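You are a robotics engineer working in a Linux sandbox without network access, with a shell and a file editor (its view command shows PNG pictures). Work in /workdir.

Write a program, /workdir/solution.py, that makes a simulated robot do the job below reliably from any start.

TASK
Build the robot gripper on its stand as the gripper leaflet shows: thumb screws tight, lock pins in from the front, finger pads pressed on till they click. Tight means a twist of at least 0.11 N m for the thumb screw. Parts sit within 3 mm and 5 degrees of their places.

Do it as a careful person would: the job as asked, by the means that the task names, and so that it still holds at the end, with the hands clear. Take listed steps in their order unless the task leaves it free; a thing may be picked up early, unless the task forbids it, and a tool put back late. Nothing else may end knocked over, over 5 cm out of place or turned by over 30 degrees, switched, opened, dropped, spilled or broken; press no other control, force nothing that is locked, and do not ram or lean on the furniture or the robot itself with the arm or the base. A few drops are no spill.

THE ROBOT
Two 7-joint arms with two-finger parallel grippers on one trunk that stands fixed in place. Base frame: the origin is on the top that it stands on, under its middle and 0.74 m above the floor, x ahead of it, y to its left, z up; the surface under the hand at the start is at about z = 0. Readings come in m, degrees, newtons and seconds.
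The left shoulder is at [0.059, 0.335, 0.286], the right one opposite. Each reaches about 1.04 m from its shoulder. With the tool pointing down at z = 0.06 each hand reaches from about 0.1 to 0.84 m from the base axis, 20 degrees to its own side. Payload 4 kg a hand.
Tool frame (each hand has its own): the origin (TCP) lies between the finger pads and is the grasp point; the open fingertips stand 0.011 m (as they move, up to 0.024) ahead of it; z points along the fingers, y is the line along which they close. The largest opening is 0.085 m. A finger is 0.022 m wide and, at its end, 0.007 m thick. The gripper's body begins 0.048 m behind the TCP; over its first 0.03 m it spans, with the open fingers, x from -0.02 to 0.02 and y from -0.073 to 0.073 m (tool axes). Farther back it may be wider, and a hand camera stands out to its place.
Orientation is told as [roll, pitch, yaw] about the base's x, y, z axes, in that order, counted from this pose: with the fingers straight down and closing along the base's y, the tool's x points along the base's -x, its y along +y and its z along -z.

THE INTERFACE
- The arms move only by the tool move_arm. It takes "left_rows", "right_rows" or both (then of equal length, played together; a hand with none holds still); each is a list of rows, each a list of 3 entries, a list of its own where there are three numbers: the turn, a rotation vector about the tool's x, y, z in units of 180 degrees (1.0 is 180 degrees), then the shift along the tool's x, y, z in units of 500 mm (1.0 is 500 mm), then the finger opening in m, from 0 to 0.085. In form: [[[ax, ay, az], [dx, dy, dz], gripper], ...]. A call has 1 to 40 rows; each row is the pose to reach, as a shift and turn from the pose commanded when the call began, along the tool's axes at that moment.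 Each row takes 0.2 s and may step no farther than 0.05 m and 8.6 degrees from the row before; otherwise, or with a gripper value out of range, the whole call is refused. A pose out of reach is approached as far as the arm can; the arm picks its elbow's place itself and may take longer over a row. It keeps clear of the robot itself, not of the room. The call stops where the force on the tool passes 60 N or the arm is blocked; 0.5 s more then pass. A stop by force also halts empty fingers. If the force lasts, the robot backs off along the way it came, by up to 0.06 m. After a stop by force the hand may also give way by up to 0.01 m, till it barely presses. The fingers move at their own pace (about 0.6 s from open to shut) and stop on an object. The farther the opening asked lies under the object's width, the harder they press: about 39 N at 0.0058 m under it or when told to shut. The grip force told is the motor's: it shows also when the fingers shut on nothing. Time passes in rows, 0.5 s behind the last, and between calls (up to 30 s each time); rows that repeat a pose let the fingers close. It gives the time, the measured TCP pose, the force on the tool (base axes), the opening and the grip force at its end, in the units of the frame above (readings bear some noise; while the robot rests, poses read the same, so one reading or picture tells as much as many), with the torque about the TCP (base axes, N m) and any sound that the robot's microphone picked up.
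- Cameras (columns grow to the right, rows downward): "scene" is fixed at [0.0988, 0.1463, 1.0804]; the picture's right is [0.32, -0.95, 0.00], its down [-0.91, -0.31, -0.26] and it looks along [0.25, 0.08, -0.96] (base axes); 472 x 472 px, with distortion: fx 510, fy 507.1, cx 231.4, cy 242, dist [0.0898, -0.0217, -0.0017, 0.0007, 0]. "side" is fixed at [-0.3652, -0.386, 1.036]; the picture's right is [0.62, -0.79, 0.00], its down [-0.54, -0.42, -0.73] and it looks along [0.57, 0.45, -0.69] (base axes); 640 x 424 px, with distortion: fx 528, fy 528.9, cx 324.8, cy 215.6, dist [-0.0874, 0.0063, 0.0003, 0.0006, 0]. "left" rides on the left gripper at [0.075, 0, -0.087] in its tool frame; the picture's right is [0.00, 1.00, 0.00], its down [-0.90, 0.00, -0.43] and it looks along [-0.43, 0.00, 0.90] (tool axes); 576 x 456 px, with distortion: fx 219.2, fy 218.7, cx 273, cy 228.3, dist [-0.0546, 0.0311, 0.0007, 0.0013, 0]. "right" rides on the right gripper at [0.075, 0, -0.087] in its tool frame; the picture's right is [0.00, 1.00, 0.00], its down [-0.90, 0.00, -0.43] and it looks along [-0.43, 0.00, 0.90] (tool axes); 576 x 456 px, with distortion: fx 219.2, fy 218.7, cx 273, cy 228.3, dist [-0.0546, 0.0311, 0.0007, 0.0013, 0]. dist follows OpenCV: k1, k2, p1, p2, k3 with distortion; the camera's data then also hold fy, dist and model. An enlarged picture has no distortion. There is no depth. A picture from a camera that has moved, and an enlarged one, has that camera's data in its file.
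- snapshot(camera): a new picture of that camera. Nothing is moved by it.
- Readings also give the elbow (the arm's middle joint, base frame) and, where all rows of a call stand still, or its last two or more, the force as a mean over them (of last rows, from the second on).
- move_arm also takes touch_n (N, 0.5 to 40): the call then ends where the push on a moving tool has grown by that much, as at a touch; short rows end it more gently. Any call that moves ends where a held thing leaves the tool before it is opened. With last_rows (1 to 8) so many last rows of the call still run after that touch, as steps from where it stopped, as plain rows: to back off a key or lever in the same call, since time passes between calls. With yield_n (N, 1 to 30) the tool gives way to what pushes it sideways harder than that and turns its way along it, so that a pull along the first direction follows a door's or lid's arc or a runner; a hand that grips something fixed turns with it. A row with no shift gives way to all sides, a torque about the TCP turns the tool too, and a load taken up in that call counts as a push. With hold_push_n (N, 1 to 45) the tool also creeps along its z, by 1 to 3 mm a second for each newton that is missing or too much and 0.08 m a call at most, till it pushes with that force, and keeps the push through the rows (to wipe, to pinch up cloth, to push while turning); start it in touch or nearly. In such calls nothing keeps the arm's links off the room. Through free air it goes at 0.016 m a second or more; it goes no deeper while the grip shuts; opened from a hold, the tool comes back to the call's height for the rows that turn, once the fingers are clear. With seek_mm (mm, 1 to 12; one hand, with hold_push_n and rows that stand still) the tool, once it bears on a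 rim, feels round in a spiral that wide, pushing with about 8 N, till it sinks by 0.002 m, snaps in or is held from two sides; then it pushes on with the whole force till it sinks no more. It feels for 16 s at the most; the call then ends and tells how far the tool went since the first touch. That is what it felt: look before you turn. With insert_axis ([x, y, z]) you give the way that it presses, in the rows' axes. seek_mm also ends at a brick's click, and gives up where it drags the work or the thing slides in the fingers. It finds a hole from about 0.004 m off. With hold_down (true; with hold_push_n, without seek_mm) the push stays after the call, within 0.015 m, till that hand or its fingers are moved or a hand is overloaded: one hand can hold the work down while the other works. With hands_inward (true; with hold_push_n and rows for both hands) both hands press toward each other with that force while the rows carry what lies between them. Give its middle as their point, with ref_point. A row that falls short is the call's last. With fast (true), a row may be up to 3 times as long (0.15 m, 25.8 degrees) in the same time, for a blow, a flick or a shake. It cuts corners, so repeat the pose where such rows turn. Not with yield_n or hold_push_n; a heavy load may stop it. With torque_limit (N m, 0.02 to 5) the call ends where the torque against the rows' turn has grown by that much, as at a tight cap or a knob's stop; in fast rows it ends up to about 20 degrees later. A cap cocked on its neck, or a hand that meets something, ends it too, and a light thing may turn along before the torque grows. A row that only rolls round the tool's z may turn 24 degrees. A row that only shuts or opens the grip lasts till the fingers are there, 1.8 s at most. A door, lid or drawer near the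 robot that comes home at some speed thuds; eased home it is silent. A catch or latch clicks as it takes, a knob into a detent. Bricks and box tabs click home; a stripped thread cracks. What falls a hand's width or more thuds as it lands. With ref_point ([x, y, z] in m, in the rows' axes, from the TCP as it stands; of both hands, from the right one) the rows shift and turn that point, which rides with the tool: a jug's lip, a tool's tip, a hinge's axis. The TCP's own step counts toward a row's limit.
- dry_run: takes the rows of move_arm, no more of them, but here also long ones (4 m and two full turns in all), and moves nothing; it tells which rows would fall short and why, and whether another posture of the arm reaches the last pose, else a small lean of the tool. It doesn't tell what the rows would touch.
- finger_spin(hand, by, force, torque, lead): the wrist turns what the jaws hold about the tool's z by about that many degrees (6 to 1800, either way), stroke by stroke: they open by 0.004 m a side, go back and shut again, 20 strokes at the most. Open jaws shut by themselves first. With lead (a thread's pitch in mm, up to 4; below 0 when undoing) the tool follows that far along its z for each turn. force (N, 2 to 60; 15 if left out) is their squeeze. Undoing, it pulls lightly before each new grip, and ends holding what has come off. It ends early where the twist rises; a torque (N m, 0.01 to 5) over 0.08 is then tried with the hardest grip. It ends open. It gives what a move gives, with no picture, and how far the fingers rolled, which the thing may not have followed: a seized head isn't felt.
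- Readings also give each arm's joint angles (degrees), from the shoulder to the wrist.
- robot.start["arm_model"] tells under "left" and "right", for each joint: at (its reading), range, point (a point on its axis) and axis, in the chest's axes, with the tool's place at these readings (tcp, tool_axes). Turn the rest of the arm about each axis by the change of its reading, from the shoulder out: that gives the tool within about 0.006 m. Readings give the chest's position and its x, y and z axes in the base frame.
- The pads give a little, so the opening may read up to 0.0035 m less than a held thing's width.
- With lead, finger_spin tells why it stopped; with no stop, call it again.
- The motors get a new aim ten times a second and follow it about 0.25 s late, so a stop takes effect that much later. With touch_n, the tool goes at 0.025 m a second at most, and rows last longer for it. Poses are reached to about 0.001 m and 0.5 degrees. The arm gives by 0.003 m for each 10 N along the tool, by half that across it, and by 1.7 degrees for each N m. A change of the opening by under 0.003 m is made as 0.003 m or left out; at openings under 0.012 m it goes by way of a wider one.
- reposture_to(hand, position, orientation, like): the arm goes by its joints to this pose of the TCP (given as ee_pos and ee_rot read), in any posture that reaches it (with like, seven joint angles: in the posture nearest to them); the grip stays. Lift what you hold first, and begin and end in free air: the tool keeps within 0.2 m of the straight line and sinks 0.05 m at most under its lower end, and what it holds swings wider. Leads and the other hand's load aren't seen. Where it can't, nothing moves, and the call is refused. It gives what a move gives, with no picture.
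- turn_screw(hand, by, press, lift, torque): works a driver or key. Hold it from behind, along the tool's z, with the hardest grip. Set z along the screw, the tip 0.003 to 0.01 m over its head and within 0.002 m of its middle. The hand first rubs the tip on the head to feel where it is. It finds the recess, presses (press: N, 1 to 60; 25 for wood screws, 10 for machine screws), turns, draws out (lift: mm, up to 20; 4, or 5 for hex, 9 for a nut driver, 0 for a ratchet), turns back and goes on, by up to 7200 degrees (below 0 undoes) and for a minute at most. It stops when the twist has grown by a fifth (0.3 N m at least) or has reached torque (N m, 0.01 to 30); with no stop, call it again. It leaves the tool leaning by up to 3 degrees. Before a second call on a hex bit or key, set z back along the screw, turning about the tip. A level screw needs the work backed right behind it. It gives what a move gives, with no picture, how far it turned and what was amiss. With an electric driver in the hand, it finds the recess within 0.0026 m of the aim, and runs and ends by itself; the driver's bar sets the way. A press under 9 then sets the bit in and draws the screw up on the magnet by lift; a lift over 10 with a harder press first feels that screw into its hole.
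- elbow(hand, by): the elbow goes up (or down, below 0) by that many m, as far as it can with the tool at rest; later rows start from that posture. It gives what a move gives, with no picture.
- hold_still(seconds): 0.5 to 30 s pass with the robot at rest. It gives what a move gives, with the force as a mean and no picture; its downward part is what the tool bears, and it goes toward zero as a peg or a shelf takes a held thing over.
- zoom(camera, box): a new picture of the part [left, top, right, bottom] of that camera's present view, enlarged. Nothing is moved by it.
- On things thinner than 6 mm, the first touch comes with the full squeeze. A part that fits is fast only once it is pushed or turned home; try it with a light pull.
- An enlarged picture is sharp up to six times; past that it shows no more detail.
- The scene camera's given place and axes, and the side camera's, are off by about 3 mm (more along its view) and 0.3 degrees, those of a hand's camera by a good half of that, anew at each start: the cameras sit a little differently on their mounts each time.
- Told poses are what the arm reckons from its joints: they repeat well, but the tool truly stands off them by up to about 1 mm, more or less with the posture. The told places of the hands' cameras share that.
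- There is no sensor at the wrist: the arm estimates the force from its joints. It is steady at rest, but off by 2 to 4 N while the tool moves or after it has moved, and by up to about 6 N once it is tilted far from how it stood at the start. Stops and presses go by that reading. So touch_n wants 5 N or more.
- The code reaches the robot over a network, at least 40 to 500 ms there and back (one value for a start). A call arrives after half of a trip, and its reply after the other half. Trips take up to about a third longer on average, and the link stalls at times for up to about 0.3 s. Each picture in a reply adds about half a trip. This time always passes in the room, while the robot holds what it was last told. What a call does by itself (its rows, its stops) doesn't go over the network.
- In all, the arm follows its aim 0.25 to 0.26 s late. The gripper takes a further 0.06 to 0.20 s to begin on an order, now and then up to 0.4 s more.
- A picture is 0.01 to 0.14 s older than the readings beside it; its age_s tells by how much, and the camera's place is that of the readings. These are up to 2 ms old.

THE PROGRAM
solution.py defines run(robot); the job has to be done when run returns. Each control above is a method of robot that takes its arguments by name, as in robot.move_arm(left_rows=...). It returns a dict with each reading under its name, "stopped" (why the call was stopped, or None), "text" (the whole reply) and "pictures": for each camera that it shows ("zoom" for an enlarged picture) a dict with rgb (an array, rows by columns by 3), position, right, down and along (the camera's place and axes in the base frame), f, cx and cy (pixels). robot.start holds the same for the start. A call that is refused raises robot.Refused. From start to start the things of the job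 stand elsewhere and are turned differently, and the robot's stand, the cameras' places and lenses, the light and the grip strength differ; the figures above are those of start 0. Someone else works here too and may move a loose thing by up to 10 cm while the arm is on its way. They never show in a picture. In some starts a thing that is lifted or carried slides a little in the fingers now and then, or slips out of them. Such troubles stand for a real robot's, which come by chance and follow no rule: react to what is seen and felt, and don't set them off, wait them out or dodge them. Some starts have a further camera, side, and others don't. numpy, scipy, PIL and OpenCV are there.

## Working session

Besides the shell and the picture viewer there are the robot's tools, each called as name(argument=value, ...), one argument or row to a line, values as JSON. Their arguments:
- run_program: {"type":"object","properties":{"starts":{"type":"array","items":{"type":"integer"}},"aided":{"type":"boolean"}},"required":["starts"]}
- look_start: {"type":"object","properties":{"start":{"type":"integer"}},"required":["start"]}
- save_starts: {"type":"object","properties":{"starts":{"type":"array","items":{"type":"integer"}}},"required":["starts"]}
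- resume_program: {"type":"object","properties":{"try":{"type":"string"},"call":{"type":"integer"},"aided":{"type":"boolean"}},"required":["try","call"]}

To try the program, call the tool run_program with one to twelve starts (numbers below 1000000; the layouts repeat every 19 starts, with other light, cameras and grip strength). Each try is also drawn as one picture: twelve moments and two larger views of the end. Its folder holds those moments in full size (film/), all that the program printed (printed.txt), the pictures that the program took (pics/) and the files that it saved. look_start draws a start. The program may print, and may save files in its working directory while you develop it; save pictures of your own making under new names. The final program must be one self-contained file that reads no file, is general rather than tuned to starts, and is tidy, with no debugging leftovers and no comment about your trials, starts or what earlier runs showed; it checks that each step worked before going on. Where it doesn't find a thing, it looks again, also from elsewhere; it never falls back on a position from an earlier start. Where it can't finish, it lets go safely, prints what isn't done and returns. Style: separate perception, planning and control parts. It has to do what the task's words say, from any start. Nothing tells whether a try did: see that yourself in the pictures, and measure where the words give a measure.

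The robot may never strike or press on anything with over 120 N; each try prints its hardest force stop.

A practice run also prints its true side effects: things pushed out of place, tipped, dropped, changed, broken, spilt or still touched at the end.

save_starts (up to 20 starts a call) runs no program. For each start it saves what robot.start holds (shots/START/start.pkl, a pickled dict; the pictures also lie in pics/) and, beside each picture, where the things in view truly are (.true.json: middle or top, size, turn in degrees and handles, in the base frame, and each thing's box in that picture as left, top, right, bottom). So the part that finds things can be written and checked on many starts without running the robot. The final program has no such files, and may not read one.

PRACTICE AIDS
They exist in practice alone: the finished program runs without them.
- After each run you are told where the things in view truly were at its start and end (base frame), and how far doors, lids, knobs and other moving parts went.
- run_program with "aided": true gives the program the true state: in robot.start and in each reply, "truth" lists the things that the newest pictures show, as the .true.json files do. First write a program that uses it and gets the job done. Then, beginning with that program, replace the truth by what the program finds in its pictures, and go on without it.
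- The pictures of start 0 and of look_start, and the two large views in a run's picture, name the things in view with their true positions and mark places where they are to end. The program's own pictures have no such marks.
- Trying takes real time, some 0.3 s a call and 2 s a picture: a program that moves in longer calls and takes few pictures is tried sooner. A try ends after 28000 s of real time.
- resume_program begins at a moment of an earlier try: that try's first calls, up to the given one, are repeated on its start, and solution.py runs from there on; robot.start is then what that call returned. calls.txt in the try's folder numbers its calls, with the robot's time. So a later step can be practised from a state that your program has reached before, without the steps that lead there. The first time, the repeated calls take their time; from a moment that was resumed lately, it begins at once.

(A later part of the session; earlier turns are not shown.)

```bash
cd /workdir; df -h . | tail -1; ls runs | tail -12; wc -l dev/m*.py; cat dev/sol; cat dev/final
```

```text
/dev/vda        252G   49G   33G  60% /
041_start1008
041_start1011
042_start1004
042_start1009
042_start1010
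042_start1012
042_start1013
042_start1014
042_start1015
042_start1016
042_start1017
042_start1018
    87 dev/m00_base.py
   193 dev/m10_solid.py
   150 dev/m11_parts.py
   122 dev/m12_kinds.py
   208 dev/m20_view.py
   227 dev/m21_search.py
   327 dev/m22_scene.py
   100 dev/m30_kin.py
    90 dev/m31_room.py
   183 dev/m32_motion.py
   331 dev/m33_grasp.py
   161 dev/m40_arm.py
   161 dev/m41_hands.py
   300 dev/m42_handle.py
   211 dev/m50_job.py
    77 dev/meas.py
  2928 total
#!/bin/bash
# usage: sol 'args for devrun.run'
printf "import sys; sys.path.insert(0,'/workdir/dev')\nimport devrun\ndef run(robot): devrun.run(robot,$1)\n" > /workdir/solution.py
#!/usr/bin/env python
import sys,re; sys.path.insert(0,'/workdir/dev')
import build
s=build.build().replace('def note(*words):\n    pass\n\n\n','')
s=re.sub(r'^ *note\(.*\n','',s,flags=re.M)
compile(s,'solution.py','exec'); assert not re.search(r'(?<!_)note\(',s)
open(sys.argv[1] if len(sys.argv)>1 else '/workdir/solution.py','w').write(s); print(len(s.split('\n')),'lines')
```

```bash
cd /workdir; cat dev/m42_handle.py
```

```text
from m41_hands import *
# ---8<---
class Handling:
    """One part's trip in one hand: taking it, carrying it, and laying it down or putting it in.

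    held is the part's pose in the tool's frame for as long as the fingers have it, and hold a picture of that;
    seen tells whether the last picture bore it out, aloft whether the part touches nothing else.
    """

    def __init__(self, shop, part, visit):
        self.shop, self.scene, self.part, self.kind = shop, shop.scene, part, part.kind
        self.arm, self.visit, self.held, self.width = shop.arms[visit.hand], visit, None, None
        self.hold, self.seen, self.aloft = None, True, False

    @property
    def grip(self):
        return Grips([(inverse(self.held), self.visit.width, 0)])

    @property
    def load(self):
        return self.kind.load(self.held)

    def _view_past(self, shape, T):
        return self.arm.view_of(shape, T, held=[(self.kind.shape, self.held)])

    def _picture(self):
        T = self.arm.pose @ self.held
        return Hold(self.kind.shape, self.held, self.arm.view_of(self.kind.shape, T, 0.006), self.arm.pose,
                    self.scene.near(T[:3, 3], self.kind.shape.radius + 0.12, [self.part]))

    def _approach(self):
        """Brings the open fingers round the part, measuring it on the way."""
        arm, part, visit = self.arm, self.part, self.visit
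        self.shop.bring(visit.hand, visit.empty_path()[1], visit.posture)
        arm.set_opening(visit.opening)
        likeness, planned, views = inverse(part.pose) @ visit.part_pose, part.pose, []

        def look():
            views.append(arm.view_of(self.kind.shape, part.pose, 0.008))
            if not self.scene.remeasure(part, views):
                raise Lost(part, "isn't where it was")
            distance, degrees = apart(planned, part.pose)
            if distance > 0.007 or degrees > 14:
                raise Trouble(f"the {self.kind.name} lies otherwise than planned for")
            visit.part_pose = part.pose @ likeness

        if arm.has_in_sight(part.middle):
            look()
        arm.move(visit.empty_path()[0])
        look()
        arm.move(visit.tool @ pose((0, 0, -0.03)))
        arm.move(visit.tool, step=0.004, touch_n=8)
        look()
        arm.move(visit.tool)

    def _close(self, opening=0.0):
        self.arm.set_opening(opening)
        self.width = self.arm.width
        if not -0.004 < self.width - self.visit.width < 0.002:
            self.held = None
            raise Lost(self.part, "isn't between the fingers as planned")
        if self.kind is SENSOR and abs(self.width - self.visit.width) > 1.2 * MM:
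            self.part.pose = self.part.pose @ pose(rotation=turn(Z, 90))
            raise Trouble("the sensor's width shows that it lies on its other side")
        if self.held is None:
            self.held = centred(inverse(self.arm.pose) @ self.visit.part_pose, self.visit.grip, self.visit.width)
            self.hold = self._picture()

    def _draw_out(self):
        """Draws a pin out of its block in a light grip, watching that it doesn't bind and drag the loose board."""
        arm, start, way = self.arm, self.visit.tool, self.visit.way[0]
        mouth = self.scene.holder_of(self.part).pose[:3, 3]
        self._close(self.visit.width - 1.2 * MM)
        arm.try_move(shifted(start, way / 2), step=0.003)
        if self.scene.board_drag(mouth, arm.view(Arm.WHOLE), way / 2) > 0.008:
            arm.try_move(start, step=0.003, touch_n=8)
            self.check_width()
            raise Trouble(f"the {self.kind.name} binds in its holder")
        if not any(arm.try_move(shifted(start, way), step=0.003) for _ in range(3)):
            raise Trouble(f"the {self.kind.name} doesn't come out of its holder")
        self._close()

    def take(self):
        self._approach()
        if self.kind is PIN and self.scene.holder_of(self.part):
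            self._draw_out()
        else:
            self._close()
            if not self.arm.try_move(*[shifted(self.visit.tool, offset) for offset in self.visit.way],
                                     step=0.006, touch_n=25):
                self.check_width()
                self.arm.try_move(self.visit.tool, step=0.003, touch_n=10)
                raise Trouble(f"the {self.kind.name} doesn't come free")
        self.aloft = True
        self.check_hold(refine=True)
        self.arm.rise(self.visit.height)

    def nudge(self):
        """Grips a fitted part, slides it along the visit's way and lets go."""
        arm, visit = self.arm, self.visit
        self.shop.bring(visit.hand, visit.empty_path()[1], visit.posture)
        arm.set_opening(visit.opening)
        arm.move(visit.empty_path()[0])
        seen = arm.view_of(SEAT_FRAME, self.part.pose)
        visit.part_pose = seen.camera @ inverse(self.scene.anchored(seen).camera) @ visit.part_pose
        arm.move(visit.tool @ pose((0, 0, -0.03)))
        arm.move(visit.tool, step=0.004, touch_n=8)
        arm.set_opening(0)
        arm.try_move(shifted(arm.aim, visit.way[0]), step=0.001, touch_n=15)
        self._back_off()

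    def check_width(self):
        self.part.pose = self.arm.pose @ self.held
        if self.arm.width < min(self.width - 0.004, 0.004) or "left the tool" in str(self.arm.reading["stopped"]):
            self.held, self.aloft = None, False
            raise Lost(self.part, "has slipped out of the fingers")

    def check_hold(self, refine=False):
        """Makes sure that the part is still in the fingers, and measures it anew if it has slid."""
        self.check_width()
        hold = self._picture()
        unmoved = hold.matches(self.hold)
        self.seen = unmoved or hold.follow(self.hold)
        if unmoved and refine:
            hold.refine()
        if self.seen and (refine or not unmoved):
            self.hold, self.held, self.part.pose = hold, hold.held, hold.pose

    def suits(self, visit):
        """Whether the part sits in the fingers as a visit was planned for."""
        distance, degrees = apart(inverse(self.held), visit.grip)
        return self.seen and distance < 2 * MM and degrees < 4

    def carry(self, visit):
        self.visit = visit
        self.shop.motions.furnish(self.scene, [self.part])
        self.shop.bring(visit.hand, visit.loaded_path()[-1], visit.posture, self.load)
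        self.check_hold()

    def tool_for(self, T, height=0.0):
        """The pose of the tool that brings the part to a pose, or to some height along that pose's z."""
        return T @ pose((0, 0, height)) @ inverse(self.held)

    def _back_off(self):
        """Opens the fingers and draws them back and up; gives pictures of the part as it is left."""
        self.arm.set_opening(self.visit.opening)
        views = [self.arm.view_of(self.kind.shape, self.part.pose)]
        back = self.arm.aim @ pose((0, 0, -Visit.BACK))
        self.arm.leave(self.arm.aim @ pose((0, 0, -0.02)), step=0.01)
        self.arm.leave(back)
        views.append(self.arm.view_of(self.kind.shape, self.part.pose, 0.008))
        self.arm.rise()
        return views

    def release(self):
        self.part.pose, self.held, self.aloft = self.arm.pose @ self.held, None, False
        return self._back_off()

    def lay_down(self):
        """Sets the carried part down on the bench, feeling for it."""
        low = shifted(self.visit.tool, -0.002 * Z)
        self.arm.move(shifted(low, (0.02 + self.kind.shape.radius) * Z))
        self.check_hold()
        if self.arm.try_move(shifted(low, 0.008 * Z), step=0.003, touch_n=8):
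            self.arm.try_move(low, step=0.0012, touch_n=5)
        self.aloft = False
        self.check_width()
        if not self.scene.remeasure(self.part, self.release(), 4 * MM):
            raise Lost(self.part, "didn't stay where it was laid")

    def _short_of(self, goal):
        """How far the part still is from a pose, along the way in."""
        return float(((self.arm.pose @ self.held)[:3, 3] - goal[:3, 3]) @ goal[:3, 2])

    def _back_out(self, goal, height):
        self.arm.leave(shifted(self.arm.aim, goal[:3, 2] * (height - self._short_of(goal))), step=0.003)

    def _offer(self, goal, *heights):
        """Moves the lined-up part from one height over a pose to the next, till it meets a light force."""
        if len(heights) > 1:
            self.arm.try_move(self.tool_for(goal, heights[0]))
        self.arm.try_move(self.tool_for(goal, heights[-1]), step=0.0015, touch_n=6)
        note("touch", self._short_of(goal), inverse(goal) @ self.arm.pose @ self.held)

    def _probe(self, goal, offsets):
        """Finds the mouth of a seat by straight touches side by side, and takes the part on in.

        A look tells a part that has gone in from one that has given way in the fingers.
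        """
        mouth = self.kind.travel
        for aside in (shifted(goal, offset) for offset in offsets):
            self._offer(aside, mouth + 0.002, mouth - 0.0065)
            entered = self._short_of(goal) < mouth - 0.0035
            if not entered:
                self._back_out(goal, mouth + 0.002)
            self.check_hold()
            if not self.suits(self.visit):
                break
            if entered:
                self._offer(aside, -0.001)
                return True
        return False

    def _ease_in(self, goal):
        """Lets a pin that binds halfway straighten itself in its hole, and pushes it on."""
        self.check_width()
        self.arm.set_opening(self.visit.opening)
        self.arm.set_opening(0)
        self.arm.press(-goal[:3, 2], 2 * self.kind.push)
        note("eased", self._short_of(goal))

    def _insert(self, goal, push):
        """Puts the lined-up part in; true if it went all the way."""
        kind, arm, snaps = self.kind, self.arm, self.arm.snaps
        if kind is PIN:
            ring = [turn(goal[:3, 2], degrees) @ Z * 1.7 * MM for degrees in (180, 60, 300, 0, 120, 240)]
            entered = self._probe(goal, [0 * Z, *ring])
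        elif kind is COVER:
            entered = self._probe(goal, np.outer([0, -1.4, 1.4, -2.8, 2.8], goal[:3, 1] * MM))
        else:
            self._offer(goal, kind.travel + 0.002, -0.001)
            entered = True
        nearly_home = kind.falls + kind.snaps + 0.003
        if entered and kind is not PIN and self._short_of(goal) > nearly_home:
            arm.seek(-goal[:3, 2], 8)
            note("seek", self._short_of(goal), inverse(goal) @ arm.pose @ self.held)
            entered = self._short_of(goal) < nearly_home
        if entered and push > 8 and arm.snaps == snaps:
            arm.press(-goal[:3, 2], push)
            note("push", self._short_of(goal), inverse(goal) @ arm.pose @ self.held)
        if kind is PIN and 0.002 < self._short_of(goal) < kind.travel - 0.009:
            self._ease_in(goal)
        self.part.clicked = arm.snaps > snaps
        self.check_width()
        note("end", self._short_of(goal), inverse(goal) @ arm.pose @ self.held)
        return self.part.clicked or (entered and self._short_of(goal) < kind.falls + 0.003)

    def _views_from_beside(self, seat):
        """Pictures of a seat that the held part hides, from a step to either side."""
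        over, views = self.arm.aim @ pose((0, 0, -0.015)), []
        for aside in (over @ pose((0, y, 0)) for y in (0.075, -0.075)):
            if self.shop.motions.allows(self.arm.hand, self.arm.posture, aside, self.arm.width, self.load):
                self.arm.move(over, aside)
                views.append(self._view_past(seat.shape, seat.base))
        self.arm.move(over)
        return views

    def put_in(self, seat):
        """Puts the carried part into a seat or holder, measuring both just before it.

        Gives pictures of the part as it is left; None if it is back up in the air instead.
        """
        likeness = inverse(seat.pose) @ self.visit.part_pose @ pose((0, 0, -self.kind.falls))
        clear, hidden = self.kind.travel + 0.006, self.kind is COVER
        if hidden:
            self.arm.move(self.tool_for(seat.pose @ likeness, clear + 0.005))
        views = self._views_from_beside(seat) if hidden else [self._view_past(SEAT_FRAME, seat.pose)]
        self.scene.measure_seat(seat, views, [self.part])
        self.arm.move(self.tool_for(seat.pose @ likeness, clear))
        self.check_hold()
        if self.suits(self.visit):
            if not hidden:
                self.scene.measure_seat(seat, [*views, self._view_past(SEAT_FRAME, seat.pose)], [self.part])
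            self.aloft = False
            if self._insert(seat.pose @ likeness, seat.push):
                return self.release()
            self._back_out(seat.pose @ likeness, clear)
            self.aloft = True
        self.arm.rise()
        self.check_hold()
        return None


def tighten(shop, seat):
    """Turns a screw that stands in its hole till it is tight, holding it high to keep off the rack's post."""
    grip = pose((0, 0, 0.0295 + fingertip(0.02)), TOOL_DOWN)
    tools = [seat.pose @ pose(rotation=turn(Z, yaw)) @ grip for yaw in range(0, 360, 30)]
    shop.motions.furnish(shop.scene)
    hand, tool, posture = shop.motions.reach(shop.postures, tools)
    arm, offset = shop.bring(hand, cruising(tool), posture), inverse(seat.pose) @ tool
    arm.set_opening(0.03)
    views = [arm.view_of(SEAT_FRAME, seat.pose)]
    arm.move(shifted(tool, 0.04 * Z))
    shop.scene.measure_seat(seat, views + [arm.view_of(SEAT_FRAME, seat.pose)])
    tight = False
    for _ in range(6):
        arm.move(pose((seat.pose @ offset)[:3, 3], arm.aim[:3, :3]), step=0.005, touch_n=10)
        tight = "rose to the torque" in arm.spin(720, lead=0.7, torque=0.18)
        if tight:
            break
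    arm.rise()
    return tight


def centred(held, grip, width):
    """A part's pose in the tool's frame once the pads have closed on it and squared it up."""
    pivot = np.array([0, 0, fingertip(width) - 0.006])
    spin = Rotation.align_vectors([Y], [held[:3, :3] @ grip[:3, 1]])[0].as_matrix()
    T = pose(pivot + spin @ (held[:3, 3] - pivot), spin @ held[:3, :3])
    return shifted(T, -Y * (T @ grip)[1, 3])
```

```bash
cd /workdir; cat dev/m33_grasp.py
```

```text
from m32_motion import *
# ---8<---
class Grips:
    """All the ways to hold a kind of part: the tool's poses in the part's frame, widths and costs."""

    LEANS = np.array([0, 4, 7, 11, 15, 22, *range(30, 181, 15)])
    SHORTS = np.array([-5, -3, -1.5, 1, 3.5, 6, 9, 13]) * MM
    ASIDES = np.array([0, 3, -3, 6, -6, 10, -10, 15, -15]) * MM

    def __init__(self, rows):
        self.tools, self.widths, self.costs = (np.array(column) for column in zip(*rows))

    @classmethod
    @functools.cache
    def of(cls, kind):
        return cls([row for pinch in kind.pinches for row in cls._round(kind, *pinch)])

    @classmethod
    def _round(cls, kind, box, axis, cost):
        corners = block(*box) * MM
        low, high, closing = corners.min(0), corners.max(0), np.eye(3)[axis]
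        middle, width = (low + high) / 2, (high - low)[axis]
        face = (np.random.default_rng(0).random((600, 3)) - 0.5) * (high - low) * (1 - closing)
        for lean in cls.LEANS if kind.turns % 2 == 0 else np.r_[cls.LEANS, -cls.LEANS[1:-1]]:
            forward = turn(closing, lean) @ (X if axis == 2 else -Z)
            R = np.c_[np.cross(closing, forward), closing, forward]
            across, ahead, skin = face @ R[:, 0], face @ forward, (kind.shape.skin[:, :3] - middle) @ R
            least_bite = min(2.5 * MM, 0.3 * np.ptp(skin[:, 2]))
            for tip, aside in itertools.product(ahead.max() - cls.SHORTS, cls.ASIDES):
                touched = (np.abs(across - aside) < 10.5 * MM) & (ahead < tip - 0.5 * MM) & (ahead > tip - 28 * MM)
                if touched.mean() < 0.15:
                    continue
                span, bite = np.hypot(np.ptp(across[touched]), np.ptp(ahead[touched])), tip - ahead[touched].mean()
                off_centre = np.hypot(across[touched].mean() - aside, min(0, bite - 6 * MM))
                offset = np.array([aside, 0, tip - fingertip(width)])
                if span > 6 * MM and bite > least_bite and cls._has_room(skin - offset, width):
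                    total = (cost + 0.25 * max(0.0, 13 - span / MM) + 0.15 * off_centre / MM
                             + 0.8 * (1 - touched.mean()) + 0.2 * max(0.0, 12 - (tip - ahead.min()) / MM))
                    yield from ((pose(middle + R @ offset, R @ turn(Z, flip)), width, total) for flip in (0, 180))

    @staticmethod
    def _has_room(skin, width):
        """Whether all of the part that lies behind the fingertips fits between the pads, links and palm."""
        tip = fingertip(width)
        within = skin[(skin[:, 2] < tip) & (np.abs(skin[:, 0]) < np.where(skin[:, 2] < tip - 0.036, 0.022, 0.012))]
        room = np.interp(within[:, 2], [-0.0775, tip - 0.0445, tip - 0.036], [0.004, width / 2 - MM, width / 2 + 0.6 * MM])
        return np.all((np.abs(within[:, 1]) < room) & (within[:, 2] > -0.046))

    def alike(self, n):
        """Which grips are turned as a given one is."""
        return np.abs(self.tools[:, :3, :3] - self.tools[n, :3, :3]).max((1, 2)) < 1e-6


class Visit:
    """A hand's call at a part's place: it comes empty and leaves with the part, or the other way round.

    way holds the offsets by which the part leaves that place, height is how high the loaded hand goes from there.
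    """

    BACK = 0.06

    def __init__(self, hand, part_pose, grip, width, opening, way):
        self.hand, self.part_pose, self.grip, self.width = hand, part_pose, grip, width
        self.opening, self.way, self.height, self.posture = opening, way, CRUISE, None

    @property
    def tool(self):
        return self.part_pose @ self.grip

    def empty_path(self):
        back = self.tool @ pose((0, 0, -self.BACK))
        return [back, cruising(back)]

    def loaded_path(self):
        out = [shifted(self.tool, offset) for offset in self.way]
        return [*out, cruising(out[-1], self.height)]

    def path(self, taking):
        poses = [*self.empty_path()[::-1], self.tool, *self.loaded_path()]
        return poses if taking else poses[::-1]


class Site:
    """What it costs to take or leave a part at a pose: by hand, grip and likeness of the pose.

    The costs are low guesses at first, and made true for those grips that come into question.
    rest is the site at which a part that is left here comes to lie.
    """

    STEEPEST = 62
    MARGINS = (0, 1, 2, 3, 5, 8, 12)

    def __init__(self, kind, T, relief, way, spare, motions=None, seat=None, grips=None):
        self.kind, self.grips = kind, grips or Grips.of(kind)
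        self.relief, self.motions, self.seat = relief, motions, seat
        self.poses, self.way, self.spare, self.rest = T @ kind.likenesses, np.array(way), spare, self
        upward = np.einsum("lj,gjk->glk", self.poses[:, 2, :3], self.grips.tools[:, :3, :3])
        tilt, sight = (np.degrees(np.arccos(np.clip(upward @ v, -1, 1))) for v in (-Z, unit(NOMINAL_MOUNT[:3, 3])))
        cost = np.where(tilt < self.STEEPEST, (tilt / 36) ** 2 + tilt / 45 + np.maximum(0, sight - 55) / 15, np.inf)
        self.cost, self.checked = np.array([cost, cost]), np.isinf(cost).all(1)

    def shun(self, tool):
        """Raises the cost of the grips that are close to a pose of the tool."""
        self.cost += 3 * (np.abs(self.poses @ self.grips.tools[:, None] - tool)[..., :3, :].max((2, 3)) < 0.2)

    def check(self, chosen):
        """Adds what crowding and the arm's posture cost to some grips; false if they all had it."""
        new = np.setdiff1d(chosen, np.flatnonzero(self.checked))
        self.checked[new] = True
        for width in np.unique(self.grips.widths[new]):
            same = new[self.grips.widths[new] == width]
            rows, likenesses = np.nonzero(np.isfinite(self.cost[:, same]).any(0))
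            tools = self.poses[likenesses] @ self.grips.tools[same[rows]]
            self.cost[:, same[rows], likenesses] += self._crowding(tools, width)
            if self.motions:
                self.cost[:, same[rows], likenesses] += [self.motions.strain(hand, tools) for hand in HANDS]
        return len(new) > 0

    def _crowding(self, tools, width):
        wide, gap = width + self.spare, np.full(len(tools), 0.005)
        checks = ([(wide, True, 0, 0), (wide, False, 0, 0), (width, False, 0, 0)]
                  + [(wide, False, back, 0) for back in (0.012, 0.03, Visit.BACK)]
                  + [(width, False, 0, offset * share) for offset in self.way for share in (0.5, 1)])
        for opening, coarse, back, offset in checks:
            points, margins = hand_points(round(opening / MM), coarse)
            for batch in np.array_split(np.flatnonzero(gap >= 0), len(tools) // 50 + 1):
                gaps = self.relief.gap(carried(tools[batch], points - back * Z) + offset) - margins
                gap[batch] = np.minimum(gap[batch], gaps.min(1, initial=1) + 1e-6)
        return np.where(gap < 0, np.inf, np.interp(gap / MM, (0, 1, 2, 3, 5), (5, 1.8, 0.8, 0.3, 0)))

    def visit(self, h, n, taking):
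        """The cheapest visit with a hand and grip, if the arm can follow it; if not, it is struck off."""
        likeness, width = np.argmin(self.cost[h, n]), self.grips.widths[n]
        visit = Visit(HANDS[h], self.poses[likeness], self.grips.tools[n], width, width + self.spare, self.way)
        if not self.seat:
            visit.height = self.motions.carrying_height(visit.loaded_path()[-2], width,
                                                        self.kind.load(inverse(visit.grip)))
        route = self.motions.route(visit.hand, visit.path(taking)) if np.isfinite(self.cost[h, n, likeness]) else None
        if route is None:
            self.cost[h, self.grips.alike(n), likeness] = np.inf
            return None
        visit.posture = route[0]
        return visit

    def best_visit(self, hands, taking):
        """The cheapest visit of all with one of some hands (None: there is none)."""
        allowed = np.where(np.isin(HANDS, hands), 0, np.inf)[:, None]
        while True:
            leg = Leg(self, self, self.grips.costs + self.cost.min(2) + allowed)
            if np.isinf(leg.cost):
                return None
            visit = None if leg.check() else self.visit(leg.h, leg.n, taking)
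            if visit:
                return visit


class Leg:
    """A part's move in one grip from one site to the next, with the cheapest hand and grip for it."""

    def __init__(self, start, end, costs):
        self.start, self.end, self.costs = start, end, costs
        self.h, self.n = np.unravel_index(np.argmin(costs), costs.shape)
        self.cost = costs[self.h, self.n]

    def check(self):
        """Has the cheapest grips checked at both sites; false if the very cheapest already was."""
        chosen = np.argsort(self.costs.min(0))[:6 + 100 // len(self.start.poses)]
        unchecked = [site for site in (self.start, self.end) if not site.checked[self.n]]
        return any([site.check(chosen) for site in unchecked])


class Transfers:
    """Plans how a part gets to its seat: straight there, or by way of the bench to be gripped anew."""

    TAKING, LEAVING, DETOUR, HAND_CHANGE = 0.011, 0.005, 8.0, 0.4

    def __init__(self, motions, scene):
        self.motions, self.scene = motions, scene

    def _relief(self, point, part):
        return Relief(self.scene.near(point, 0.25, [part]), point, 0.22, MM, Site.MARGINS)

    def way_out(self, part, seat):
        """How a part gets free: along its axis out of a holder or its seat, else upward, else sideways first."""
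        kind, others = part.kind, self.scene.near(part.middle, part.kind.shape.radius + 0.05, [part])
        for holder in (*self.scene.holders(kind), seat):
            if holder.holds(part):
                return [holder.pose[:3, 2] * (kind.travel + 0.006)]
        skin = place(part.pose, kind.shape.skin[:, :3])

        def touches(way):
            steps = np.vstack([np.linspace(a, b, 13)[1:] for a, b in itertools.pairwise([0 * Z, *way, way[-1] + 0.06 * Z])])
            points = skin + steps[:, None]
            return sum(shape.filled(place(inverse(T), points), -0.7 * MM).sum() for shape, T in others)

        upward = [0.02 * Z]
        if not touches(upward):
            return upward
        sideways = [[0.003 * Z, 0.003 * Z + turn(Z, yaw) @ X * length]
                    for length in (0.012, 0.03) for yaw in range(0, 360, 30)]
        return min([upward, *sideways], key=touches)

    def free_spots(self, count, hand):
        """Bare places on the bench for a hand, roomy ones near the stand first."""
        middle, half = self.scene.area
        spots = np.mgrid[-1:1:40j, -1:1:56j].reshape(2, -1).T * (half - 0.07) + middle
        room = np.max([r * (self.motions.relief.gap(np.c_[spots, np.full(len(spots), r + MM)]) >= r - 1e-6)
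                       for r in (0.045, 0.06, 0.07, 0.085)], 0)
        near_arm = np.linalg.norm(spots - self.motions.arms[hand].shoulder[:2], axis=1)
        cost = np.linalg.norm(spots - middle, axis=1) - 8 * room + 3 * np.abs(np.clip(near_arm, 0.36, 0.55) - near_arm)
        cost[room == 0] = np.inf
        for _ in range(count):
            best = np.argmin(cost)
            if np.isfinite(cost[best]):
                yield np.r_[spots[best], 0]
            cost[np.linalg.norm(spots - spots[best], axis=1) < 0.1] = np.inf

    @staticmethod
    @functools.cache
    def _bare_bench(kind):
        """A site on an empty bench for each steady way to lie, and as a last resort one just over it."""
        bare, sites = Relief([], (0, 0), 0.01, MM, Site.MARGINS), []
        for up, tips in kind.steady_rests:
            on, over = (Site(kind, kind.lying(up, at=height * Z), bare, [0.02 * Z], Transfers.TAKING)
                        for height in (0, 0.006))
            on.cost += 30 / tips
            over.cost += 30 / tips + 10
            over.rest = on
            sites += [on, over]
        return sites

    def _cheapest_legs(self, start, stops, end):
        """The cheapest chain of legs from one site to another by way of any of the stops."""
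        origins = [start, *dict.fromkeys(stop.rest for stop in stops)]
        costs = {site: site.cost.min(2) for site in (*origins, *stops, end)}
        legs = {(a, b): Leg(a, b, start.grips.costs + costs[a] + costs[b])
                for a in origins for b in (*stops, end) if a is not b.rest}
        chains = {a: [legs[a, end]] for a in origins}
        for _ in range(3):
            chains = {a: min([chain, *[[legs[a, b], *chains[b.rest]] for b in stops if b.rest is not a]],
                             key=lambda chain: sum(leg.cost + self.DETOUR for leg in chain))
                      for a, chain in chains.items()}
        return chains[start]

    def _set_down(self, part, leg, onward):
        """A visit that ends a leg on the bench such that the next leg can begin there."""
        for spot in self.free_spots(6, HANDS[leg.h]):
            relief, options = self._relief(spot, part), []
            for yaw in range(0, 360, 30):
                T = pose(spot, turn(Z, yaw)) @ leg.end.poses[0]
                site = Site(part.kind, T, relief, [0.02 * Z], self.TAKING, self.motions)
                site.check([leg.n, onward.n])
                options += [(site.cost[leg.h, leg.n].min() + site.cost[h, onward.n].min()
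                             + self.HAND_CHANGE * (h != leg.h), site, h)
                            for h in ([onward.h] if onward.end.seat else [0, 1])]
            for cost, site, h in sorted(options, key=lambda option: option[0])[:4]:
                leaving = site.visit(leg.h, leg.n, False) if np.isfinite(cost) else None
                if leaving and site.visit(h, onward.n, True):
                    return leaving
        return None

    def seat_site(self, part, seat, grips=None):
        kind, goal = part.kind, seat.pose
        return Site(kind, goal @ pose((0, 0, kind.falls)), self._relief(goal[:3, 3], part),
                    [goal[:3, 2] * (kind.travel + 0.006)], self.LEAVING if seat.push else self.TAKING,
                    self.motions, seat, grips)

    def set_aside(self, part, hand, grip, planned=None):
        """A visit that leaves a part on the bench in the grip that it is in: as planned, or else as best it can."""
        kind = part.kind
        hanging = np.linalg.solve(grip.tools[0, :3, :3].T, -Z)
        stances = [(up, 0) for up, _ in kind.steady_rests] + [(hanging, height) for height in (0, 0.005, 0.012)]
        choices = [[kind.lying(up, yaw, spot + height * Z) for yaw in (0, 180, 90, -90)]
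                   for (up, height), spot in itertools.product(stances, self.free_spots(3, hand))]
        for poses in ([[planned.part_pose]] if planned else []) + choices:
            relief = self._relief(poses[0][:3, 3], part)
            for T in poses:
                visit = Site(kind, T, relief, [0.02 * Z], self.TAKING, self.motions, grips=grip).best_visit([hand], False)
                if visit:
                    return visit
        raise Trouble(f"no place found to lay the {kind.name} down")

    def nudge(self, part, offset):
        """A visit that grips a fitted part to slide it by an offset (None: there is no room)."""
        self.motions.furnish(self.scene)
        return Site(part.kind, part.pose, self._relief(part.middle, part), [offset], 0.008,
                    self.motions).best_visit(HANDS, True)

    def _holder_site(self, part, holder):
        site = self.seat_site(part, holder)
        if part.kind is CAMERA:
            site.rest = Site(CAMERA, holder.pose @ CRADLE_SAG, site.relief, site.way, self.TAKING, self.motions)
        return site

    def _stops(self, part):
        """Where a part can be left to be gripped anew: in a free upright holder, or on the bench."""
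        free = [holder for holder in self.scene.holders(part.kind) if holder.pose[2, 2] > 0.9 and all(
            np.linalg.norm(other.middle - holder.pose[:3, 3]) > 0.5 * other.kind.shape.radius + 0.02
            for other in self.scene.parts if other is not part)]
        return [self._holder_site(part, holder) for holder in free] + self._bare_bench(part.kind)

    def plan(self, part, seat, hand_in_use, shunned=()):
        """The next leg of a part's way to its seat: a visit to take it and one to leave it.

        Also gives the seat or holder that it is left in (None: on the bench).
        shunned are poses of the tool at which something went wrong before.
        """
        kind, grips = part.kind, Grips.of(part.kind)
        self.motions.furnish(self.scene)
        start = Site(kind, part.pose, self._relief(part.middle, part), self.way_out(part, seat),
                     self.TAKING, self.motions)
        start.cost[HANDS.index(other_hand(hand_in_use))] += self.HAND_CHANGE
        end, stops = self.seat_site(part, seat), self._stops(part)
        for site, tool in itertools.product((start, end), shunned):
            site.shun(tool)
        for _ in range(600):
            legs = self._cheapest_legs(start, stops, end)
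            first = legs[0]
            if any(np.isinf(leg.cost) for leg in legs):
                break
            if any([leg.check() for leg in legs]):
                continue
            visits = [site.visit(leg.h, leg.n, site is leg.start)
                      for leg in legs for site in (leg.start, leg.end) if site.motions]
            if not all(visits):
                continue
            leaving = visits[1] if first.end.seat else self._set_down(part, first, legs[1])
            if leaving:
                return visits[0], leaving, first.end.seat
            start.cost[first.h, grips.alike(first.n)] = np.inf
        raise Lost(part, "can't be gripped as it seems to lie")
```

```bash
cd /workdir; W=200 dev/lg 042_start1013 'pin' 2>/dev/null | head -150 | cut -c1-220
```

```text
  * found lock pin 0.8038 <210.77 -187.94 25.68 | 66.6 -75.2 -74.0>
  * found lock pin 0.8327 <242.42 280.71 25.79 | 75.3 -60.9 -59.8>
  * found thumb screw 0.8869 <258.01 -304.07 9.41 | -0.1 -0.5 -97.1>
  * found thumb screw 0.8696 <324.80 186.65 9.36 | 0.0 0.1 -78.0>
  * found sensor 0.7871 <251.34 -355.43 8.06 | -0.2 -0.0 -97.0>
  * found sensor 0.8015 <335.71 135.43 8.04 | -0.2 -0.3 -77.8>
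  * found cover 0.8947 <320.84 -313.68 15.68 | 0.7 -0.7 -97.1>
  * found finger pad 0.8887 <210.77 -320.15 8.13 | -1.2 0.1 155.3>
  * found finger pad 0.8871 <274.86 119.54 8.14 | -0.9 0.4 112.0>
  * found pinion 0.8075 <274.40 31.48 0.02 | -0.1 -0.1 0.3>
  * found wrist camera 0.9028 <149.05 -247.85 15.74 | 49.8 -111.3 -102.0>
  * found finger 0.7908 <379.66 302.74 8.07 | 0.0 0.3 -61.9>
  * found finger 0.7557 <341.03 -183.23 8.09 | 0.0 0.3 -96.9>
  * found rack 0.7669 <207.60 -111.25 0.11 | 0.6 0.1 165.5>
  * found rack 0.7413 <542.87 277.64 0.53 | 1.3 -0.2 39.4>
==== pinion 0 (state_59) cpu 109
== plan pinion right w=14.0 tilt 0>0 to=seat grip <0.00 0.00 38.99 | 127.3 -127.3 0.0> 2.5s
  * touch 0.0003022 <0.24 0.00 0.30 | 0.1 0.1 0.1>
  * end 0.0003022 <0.24 0.00 0.30 | 0.1 0.1 0.1>
  * misfit <0.03 0.37 0.11 | 0.4 0.1 5.2>
==== rack 0 (state_94) cpu 118
== plan rack left w=11.9 tilt 0>0 to=seat grip <0.00 0.00 39.51 | 127.3 127.3 0.0> 1.6s
  * touch 0.0003602 <0.41 0.06 0.36 | -0.1 -0.2 -0.2>
  * end 0.0003602 <0.41 0.06 0.36 | -0.1 -0.2 -0.2>
  * misfit <0.46 -0.02 0.33 | 0.5 0.0 -0.3>
  * closed 0.001553
==== rack 1 (state_130) cpu 126
== plan rack left w=11.9 tilt 1>0 to=seat grip <0.00 0.00 39.51 | 127.3 127.3 0.0> 0.4s
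#155 move l n10 d15.0 g0 touch=6 > 358.5 -73.6 109.6 | 0.1 0.1 0.0 F -1.4 -1.3 3.2 w12.0  STOP row 5 touch
  * touch 0.01278 <-0.19 0.08 12.78 | -0.1 -0.1 -0.1>
#156 move l n5 d0.0 g0 hold_=8 seek_=2 > 358.6 -73.3 97.7 | 0.1 1.0 0.0 F 0.9 0.3 2.5 w12.0  the left: [-0.0002, 0.0007, -0.0119] STOP row 5 sank/held
  * seek 0.0008878 <0.11 0.59 0.89 | 0.8 -0.1 -0.1>
  * end 0.0008878 <0.11 0.59 0.89 | 0.8 -0.1 -0.1>
  * misfit <0.06 -0.31 -0.26 | -0.2 -0.1 -0.1>
  * closed 0.001613
==== cover 0 (state_168) cpu 133
== plan cover left w=54.0 tilt 4>4 to=seat grip <1.11 0.00 18.23 | -0.0 -176.0 -0.0> 1.8s
  * touch 0.01721 <0.18 0.04 17.21 | 0.1 -0.2 -0.0>
  * like 0.7992
#197 move l n13 d18.5 g0 touch=6 > 358.2 -39.2 100.1 | 0.1 3.9 90.0 F 0.5 0.0 2.9 w54.1  STOP row 7 touch
  * touch 0.01181 <-0.10 -0.16 11.81 | 0.1 -0.2 -0.0>
#198 move l n5 d0.0 g0 hold_=8 seek_=2 > 358.6 -38.4 88.3 | 1.0 3.9 90.1 F -0.7 -1.8 2.2 w54.1  the left: [0.0002, 0.0013, -0.0116] STOP row 5 sank/held
  * seek 1.693e-05 <0.74 -0.28 0.02 | 1.0 -0.2 0.0>
  * end 1.693e-05 <0.74 -0.28 0.02 | 1.0 -0.2 0.0>
  * misfit <-0.34 0.10 0.72 | -0.1 0.1 0.1>
  * closed 0.001945
==== thumb screw 0 (state_210) cpu 141
== plan thumb screw left w=19.9 tilt 0>0 to=seat grip <0.00 0.00 42.35 | 127.3 127.3 0.0> 1.0s
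#232 move l n10 d14.0 g0 touch=6 > 358.1 24.2 112.3 | 0.2 0.2 104.9 F 0.2 -1.9 2.4 w20.0  STOP row 8 touch
  * touch 0.006569 <0.41 0.65 6.57 | -0.2 -0.1 -0.3>
  * end 0.006569 <0.41 0.65 6.57 | -0.2 -0.1 -0.3>
  * misfit <-0.08 0.21 5.61 | -0.3 0.1 -0.0>
#252 fing r  by=720 lead=0.7 torqu=0.18 > 358.3 23.3 115.5 | -0.1 -0.5 89.4 F -2.3 -0.4 1.9 w29.2  fingers rolled: 720.0 strokes: 5
#254 fing r  by=720 lead=0.7 torqu=0.18 > 358.1 23.0 115.6 | -0.2 -0.7 89.7 F -1.8 -1.7 0.5 w29.7  fingers rolled: 720.0 strokes: 5
#256 fing r  by=720 lead=0.7 torqu=0.18 > 358.0 23.4 117.1 | -0.8 -0.5 119.7 F -1.4 -1.6 0.9 w29.7  fingers rolled: 546.0 strokes: 5 stopped: the twist at the wrist rose to the torque asked for
  * misfit <0.03 0.06 0.48 | -0.2 -0.1 0.0>
  * closed 0.001972
==== thumb screw 1 (state_264) cpu 149
== plan thumb screw left w=19.9 tilt 0>0 to=seat grip <0.00 0.00 42.35 | 127.3 -127.3 0.0> 0.9s
#286 move l n10 d14.0 g0 touch=6 > 358.3 -104.1 112.0 | 0.0 -0.1 105.2 F -0.1 -1.1 2.4 w20.0  STOP row 9 touch
  * touch 0.006142 <-0.16 -0.03 6.14 | -0.0 0.0 0.0>
  * end 0.006142 <-0.16 -0.03 6.14 | -0.0 0.0 0.0>
  * misfit <-0.12 -0.19 5.74 | 0.4 0.1 0.0>
#306 fing r  by=720 lead=0.7 torqu=0.18 > 358.3 -104.1 115.7 | 0.4 0.3 90.2 F -1.8 -1.9 -1.2 w29.7  fingers rolled: 720.0 strokes: 6
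#308 fing r  by=720 lead=0.7 torqu=0.18 > 358.4 -103.7 115.7 | 0.8 0.6 89.5 F -2.6 -0.1 0.6 w29.7  fingers rolled: 720.0 strokes: 6
#310 fing r  by=720 lead=0.7 torqu=0.18 > 358.6 -103.5 116.7 | 1.4 0.8 122.2 F -2.6 0.2 0.0 w29.7  fingers rolled: 551.0 strokes: 6 stopped: the twist at the wrist rose to the torque asked for
  * misfit <-0.10 -0.09 0.49 | 0.3 0.0 0.0>
  * closed 0.00197
==== finger 0 (state_318) cpu 157
== plan finger left w=18.8 tilt 0>0 to=seat grip <11.50 0.00 55.39 | 0.0 180.0 0.0> 1.9s
  * touch -0.0008167 <0.35 -0.20 -0.82 | -0.1 0.1 0.1>
  * press -6.821e-05 7.299 0
  * press 0.0001326 12.8 0
  * push -0.0009366 <0.14 -0.10 -0.94 | -0.1 -0.0 0.1>
  * end -0.0009366 <0.14 -0.10 -0.94 | -0.1 -0.0 0.1>
  * misfit <-0.55 -0.03 0.49 | 0.2 0.0 -0.4>
  * closed 0.001686
==== finger 1 (state_357) cpu 164
== plan finger left w=18.8 tilt 0>0 to=seat grip <11.50 0.00 55.39 | 0.0 180.0 0.0> 0.5s
  * touch -0.0003547 <0.08 -0.18 -0.35 | -0.1 0.1 0.1>
  * press -0.0006308 7.6 0
  * press -0.0005314 13.09 0
  * push -0.0003553 <-0.02 0.22 -0.36 | -0.2 0.1 0.1>
  * end -0.0003553 <-0.02 0.22 -0.36 | -0.2 0.1 0.1>
  * misfit <-0.04 0.42 -0.17 | -0.1 0.3 0.2>
  * closed 0.001133
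==== lock pin 0 (state_397) cpu 169
== plan lock pin left w=12.8 tilt 1>15 to=seat grip <0.00 -21.51 18.00 | -69.3 69.3 69.3> 0.8s
#424 move l n6 d8.5 g0 touch=6 > 301.5 -0.3 106.2 | 15.1 -0.7 179.3 F -1.7 -1.0 -0.5 w12.9  STOP row 6 touch
  * touch 0.02771 <0.16 0.39 27.71 | 0.6 0.2 -0.1>
  * like 0.7568
#428 move l n6 d8.5 g0 touch=6 > 301.1 -0.1 104.8 | 15.0 0.2 179.8 F 0.6 -0.6 1.4 w12.9  STOP row 5 touch
  * touch 0.02772 <0.39 -0.25 27.72 | -0.4 -0.1 -0.2>
  * like 0.2991
#432 move l n6 d8.5 g0 touch=6 > 301.4 0.5 107.5 | 15.5 -0.4 179.5 F -0.3 0.7 0.4 w12.9  STOP row 5 touch
  * touch 0.02821 <-0.83 -0.07 28.21 | 0.3 0.1 0.4>
#436 move l n6 d8.5 g0 touch=6 > 301.7 -1.8 107.3 | 14.8 -0.1 180.0 F 0.4 -0.8 -0.1 w12.9  STOP row 6 touch
  * touch 0.02773 <0.23 -0.17 27.73 | -0.2 -0.3 -0.3>
  * like 0.2725
  * like 0.7943
#440 move l n6 d8.5 g0 touch=6 > 301.9 -0.5 107.8 | 15.2 -0.4 179.7 F -0.2 -1.5 0.3 w12.9  STOP row 5 touch
  * touch 0.02813 <-0.14 0.28 28.13 | 0.3 0.0 0.1>
#444 move l n6 d8.5 g0 touch=6 > 302.2 0.7 104.5 | 15.0 0.1 179.5 F 0.6 -0.5 0.6 w12.9  STOP row 5 touch
  * touch 0.02766 <-0.22 0.95 27.66 | -0.1 0.3 -0.1>
  * like 0.6317
#448 move l n6 d8.5 g0 touch=6 > 302.8 -1.3 105.8 | 15.3 0.0 179.9 F -0.6 -0.3 -0.2 w12.9  STOP row 6 touch
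  * touch 0.02738 <0.34 -0.53 27.38 | -0.0 -0.1 0.2>
  * like 0.4625
  * end 0.02942 <-1.55 0.04 29.42 | -0.1 -0.6 0.3>
#461 move l n6 d8.5 g0 touch=6 > 303.0 0.7 105.7 | 15.1 -0.1 179.6 F 0.6 -0.1 0.4 w12.9  STOP row 5 touch
  * touch 0.02784 <0.56 0.45 27.84 | 0.0 -0.1 0.1>
  * like 0.2751
#465 move l n6 d8.5 g0 touch=6 > 303.9 -0.1 105.7 | 14.9 -0.1 179.3 F 0.5 0.0 1.1 w12.9  STOP row 6 touch
  * touch 0.02734 <-0.56 -0.98 27.34 | 0.2 0.1 -0.2>
  * like 0.245
#469 move l n6 d8.5 g0 touch=6 > 305.7 1.3 106.1 | 15.1 -0.2 179.1 F -0.8 0.3 0.8 w12.9  STOP row 6 touch
  * touch 0.02602 <-0.13 1.11 26.02 | 0.4 0.3 0.0>
  * like 0.2731
  * like 0.5405
  . held <-7.17 0.00 1.23 | -0.0 24.7 0.0> True
  * end 0.02829 <0.53 -8.29 28.29 | -25.0 -0.1 0.1>
!! Trying again: the lock pin doesn't go in.
#481 move l n7 d8.0 g0 touch=5 > 222.8 11.8 27.5 | 0.0 0.0 90.4 F 2.0 -0.5 2.1 w12.9  STOP row 7 touch
== plan lock pin right w=12.8 tilt 24>7 to=bench grip <0.00 -21.51 5.00 | -69.3 69.3 69.3> 2.0s
  * like 0.7724
#512 move r n7 d8.0 g0 touch=5 > 471.3 -160.9 29.4 | 7.6 0.0 37.5 F -0.1 -2.0 1.9 w12.9  STOP row 7 touch
== plan lock pin right w=12.8 tilt 8>15 to=seat grip <0.00 -21.51 18.00 | -69.3 -69.3 -69.3> 0.7s
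  * like 0.6819
  * like 0.1703
  . held <-2.18 0.00 2.34 | -0.0 -1.0 -0.1> True
#541 move r n6 d8.5 g0 touch=6 > 300.7 -6.4 108.5 | 0.1 1.0 -0.1 F -3.4 -1.8 -0.9 w12.9  STOP row 6 touch
  * touch 0.02422 <-0.41 0.43 24.22 | -0.0 -0.2 -0.2>
#545 move r n6 d8.5 g0 touch=6 > 300.5 -4.8 108.1 | -0.4 1.0 -0.6 F -4.1 -1.1 -1.1 w12.9  STOP row 6 touch
  * touch 0.02443 <0.81 -0.87 24.43 | -0.0 0.2 0.3>
#549 move r n6 d8.5 g0 touch=6 > 300.6 -4.8 108.7 | 0.0 1.2 -0.6 F -3.1 -1.2 1.7 w12.9  STOP row 6 touch
  * touch 0.02441 <-0.50 1.15 24.41 | 0.2 0.3 -0.1>
  * like 0.7697
#553 move r n6 d8.5 g0 touch=6 > 300.5 -7.3 110.1 | 0.1 1.2 0.0 F -3.2 1.4 0.5 w12.9  STOP row 6 touch
  * touch 0.0245 <0.19 -0.25 24.50 | 0.2 -0.3 -0.2>
  * like 0.7423
#557 move r n6 d8.5 g0 touch=6 > 300.6 -5.6 110.9 | 0.0 0.9 -0.5 F -3.1 -0.5 -1.3 w12.9  STOP row 6 touch
  * touch 0.02429 <0.20 -0.31 24.29 | -0.1 0.2 -0.1>
  * like 0.6926
#561 move r n6 d8.5 g0 touch=6 > 300.6 -4.6 107.9 | 0.0 1.3 0.0 F -4.0 1.1 0.9 w12.9  STOP row 6 touch
  * touch 0.02431 <-0.10 0.18 24.31 | 0.1 -0.3 -0.1>
#565 move r n6 d8.5 g0 touch=6 > 300.8 -7.2 107.5 | -0.5 1.3 -0.5 F -1.4 0.0 0.8 w12.9  STOP row 6 touch
  * touch 0.0241 <-0.14 0.58 24.10 | 0.1 0.2 0.4>
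  * end 0.02866 <-2.17 0.91 28.66 | 0.0 0.3 0.4>
#578 move r n6 d8.5 g0 touch=6 > 300.5 -6.9 108.4 | -0.2 1.1 0.6 F -4.2 -0.3 0.1 w12.9  STOP row 6 touch
  * touch 0.02442 <0.29 0.25 24.42 | 0.2 -0.1 -0.0>
```

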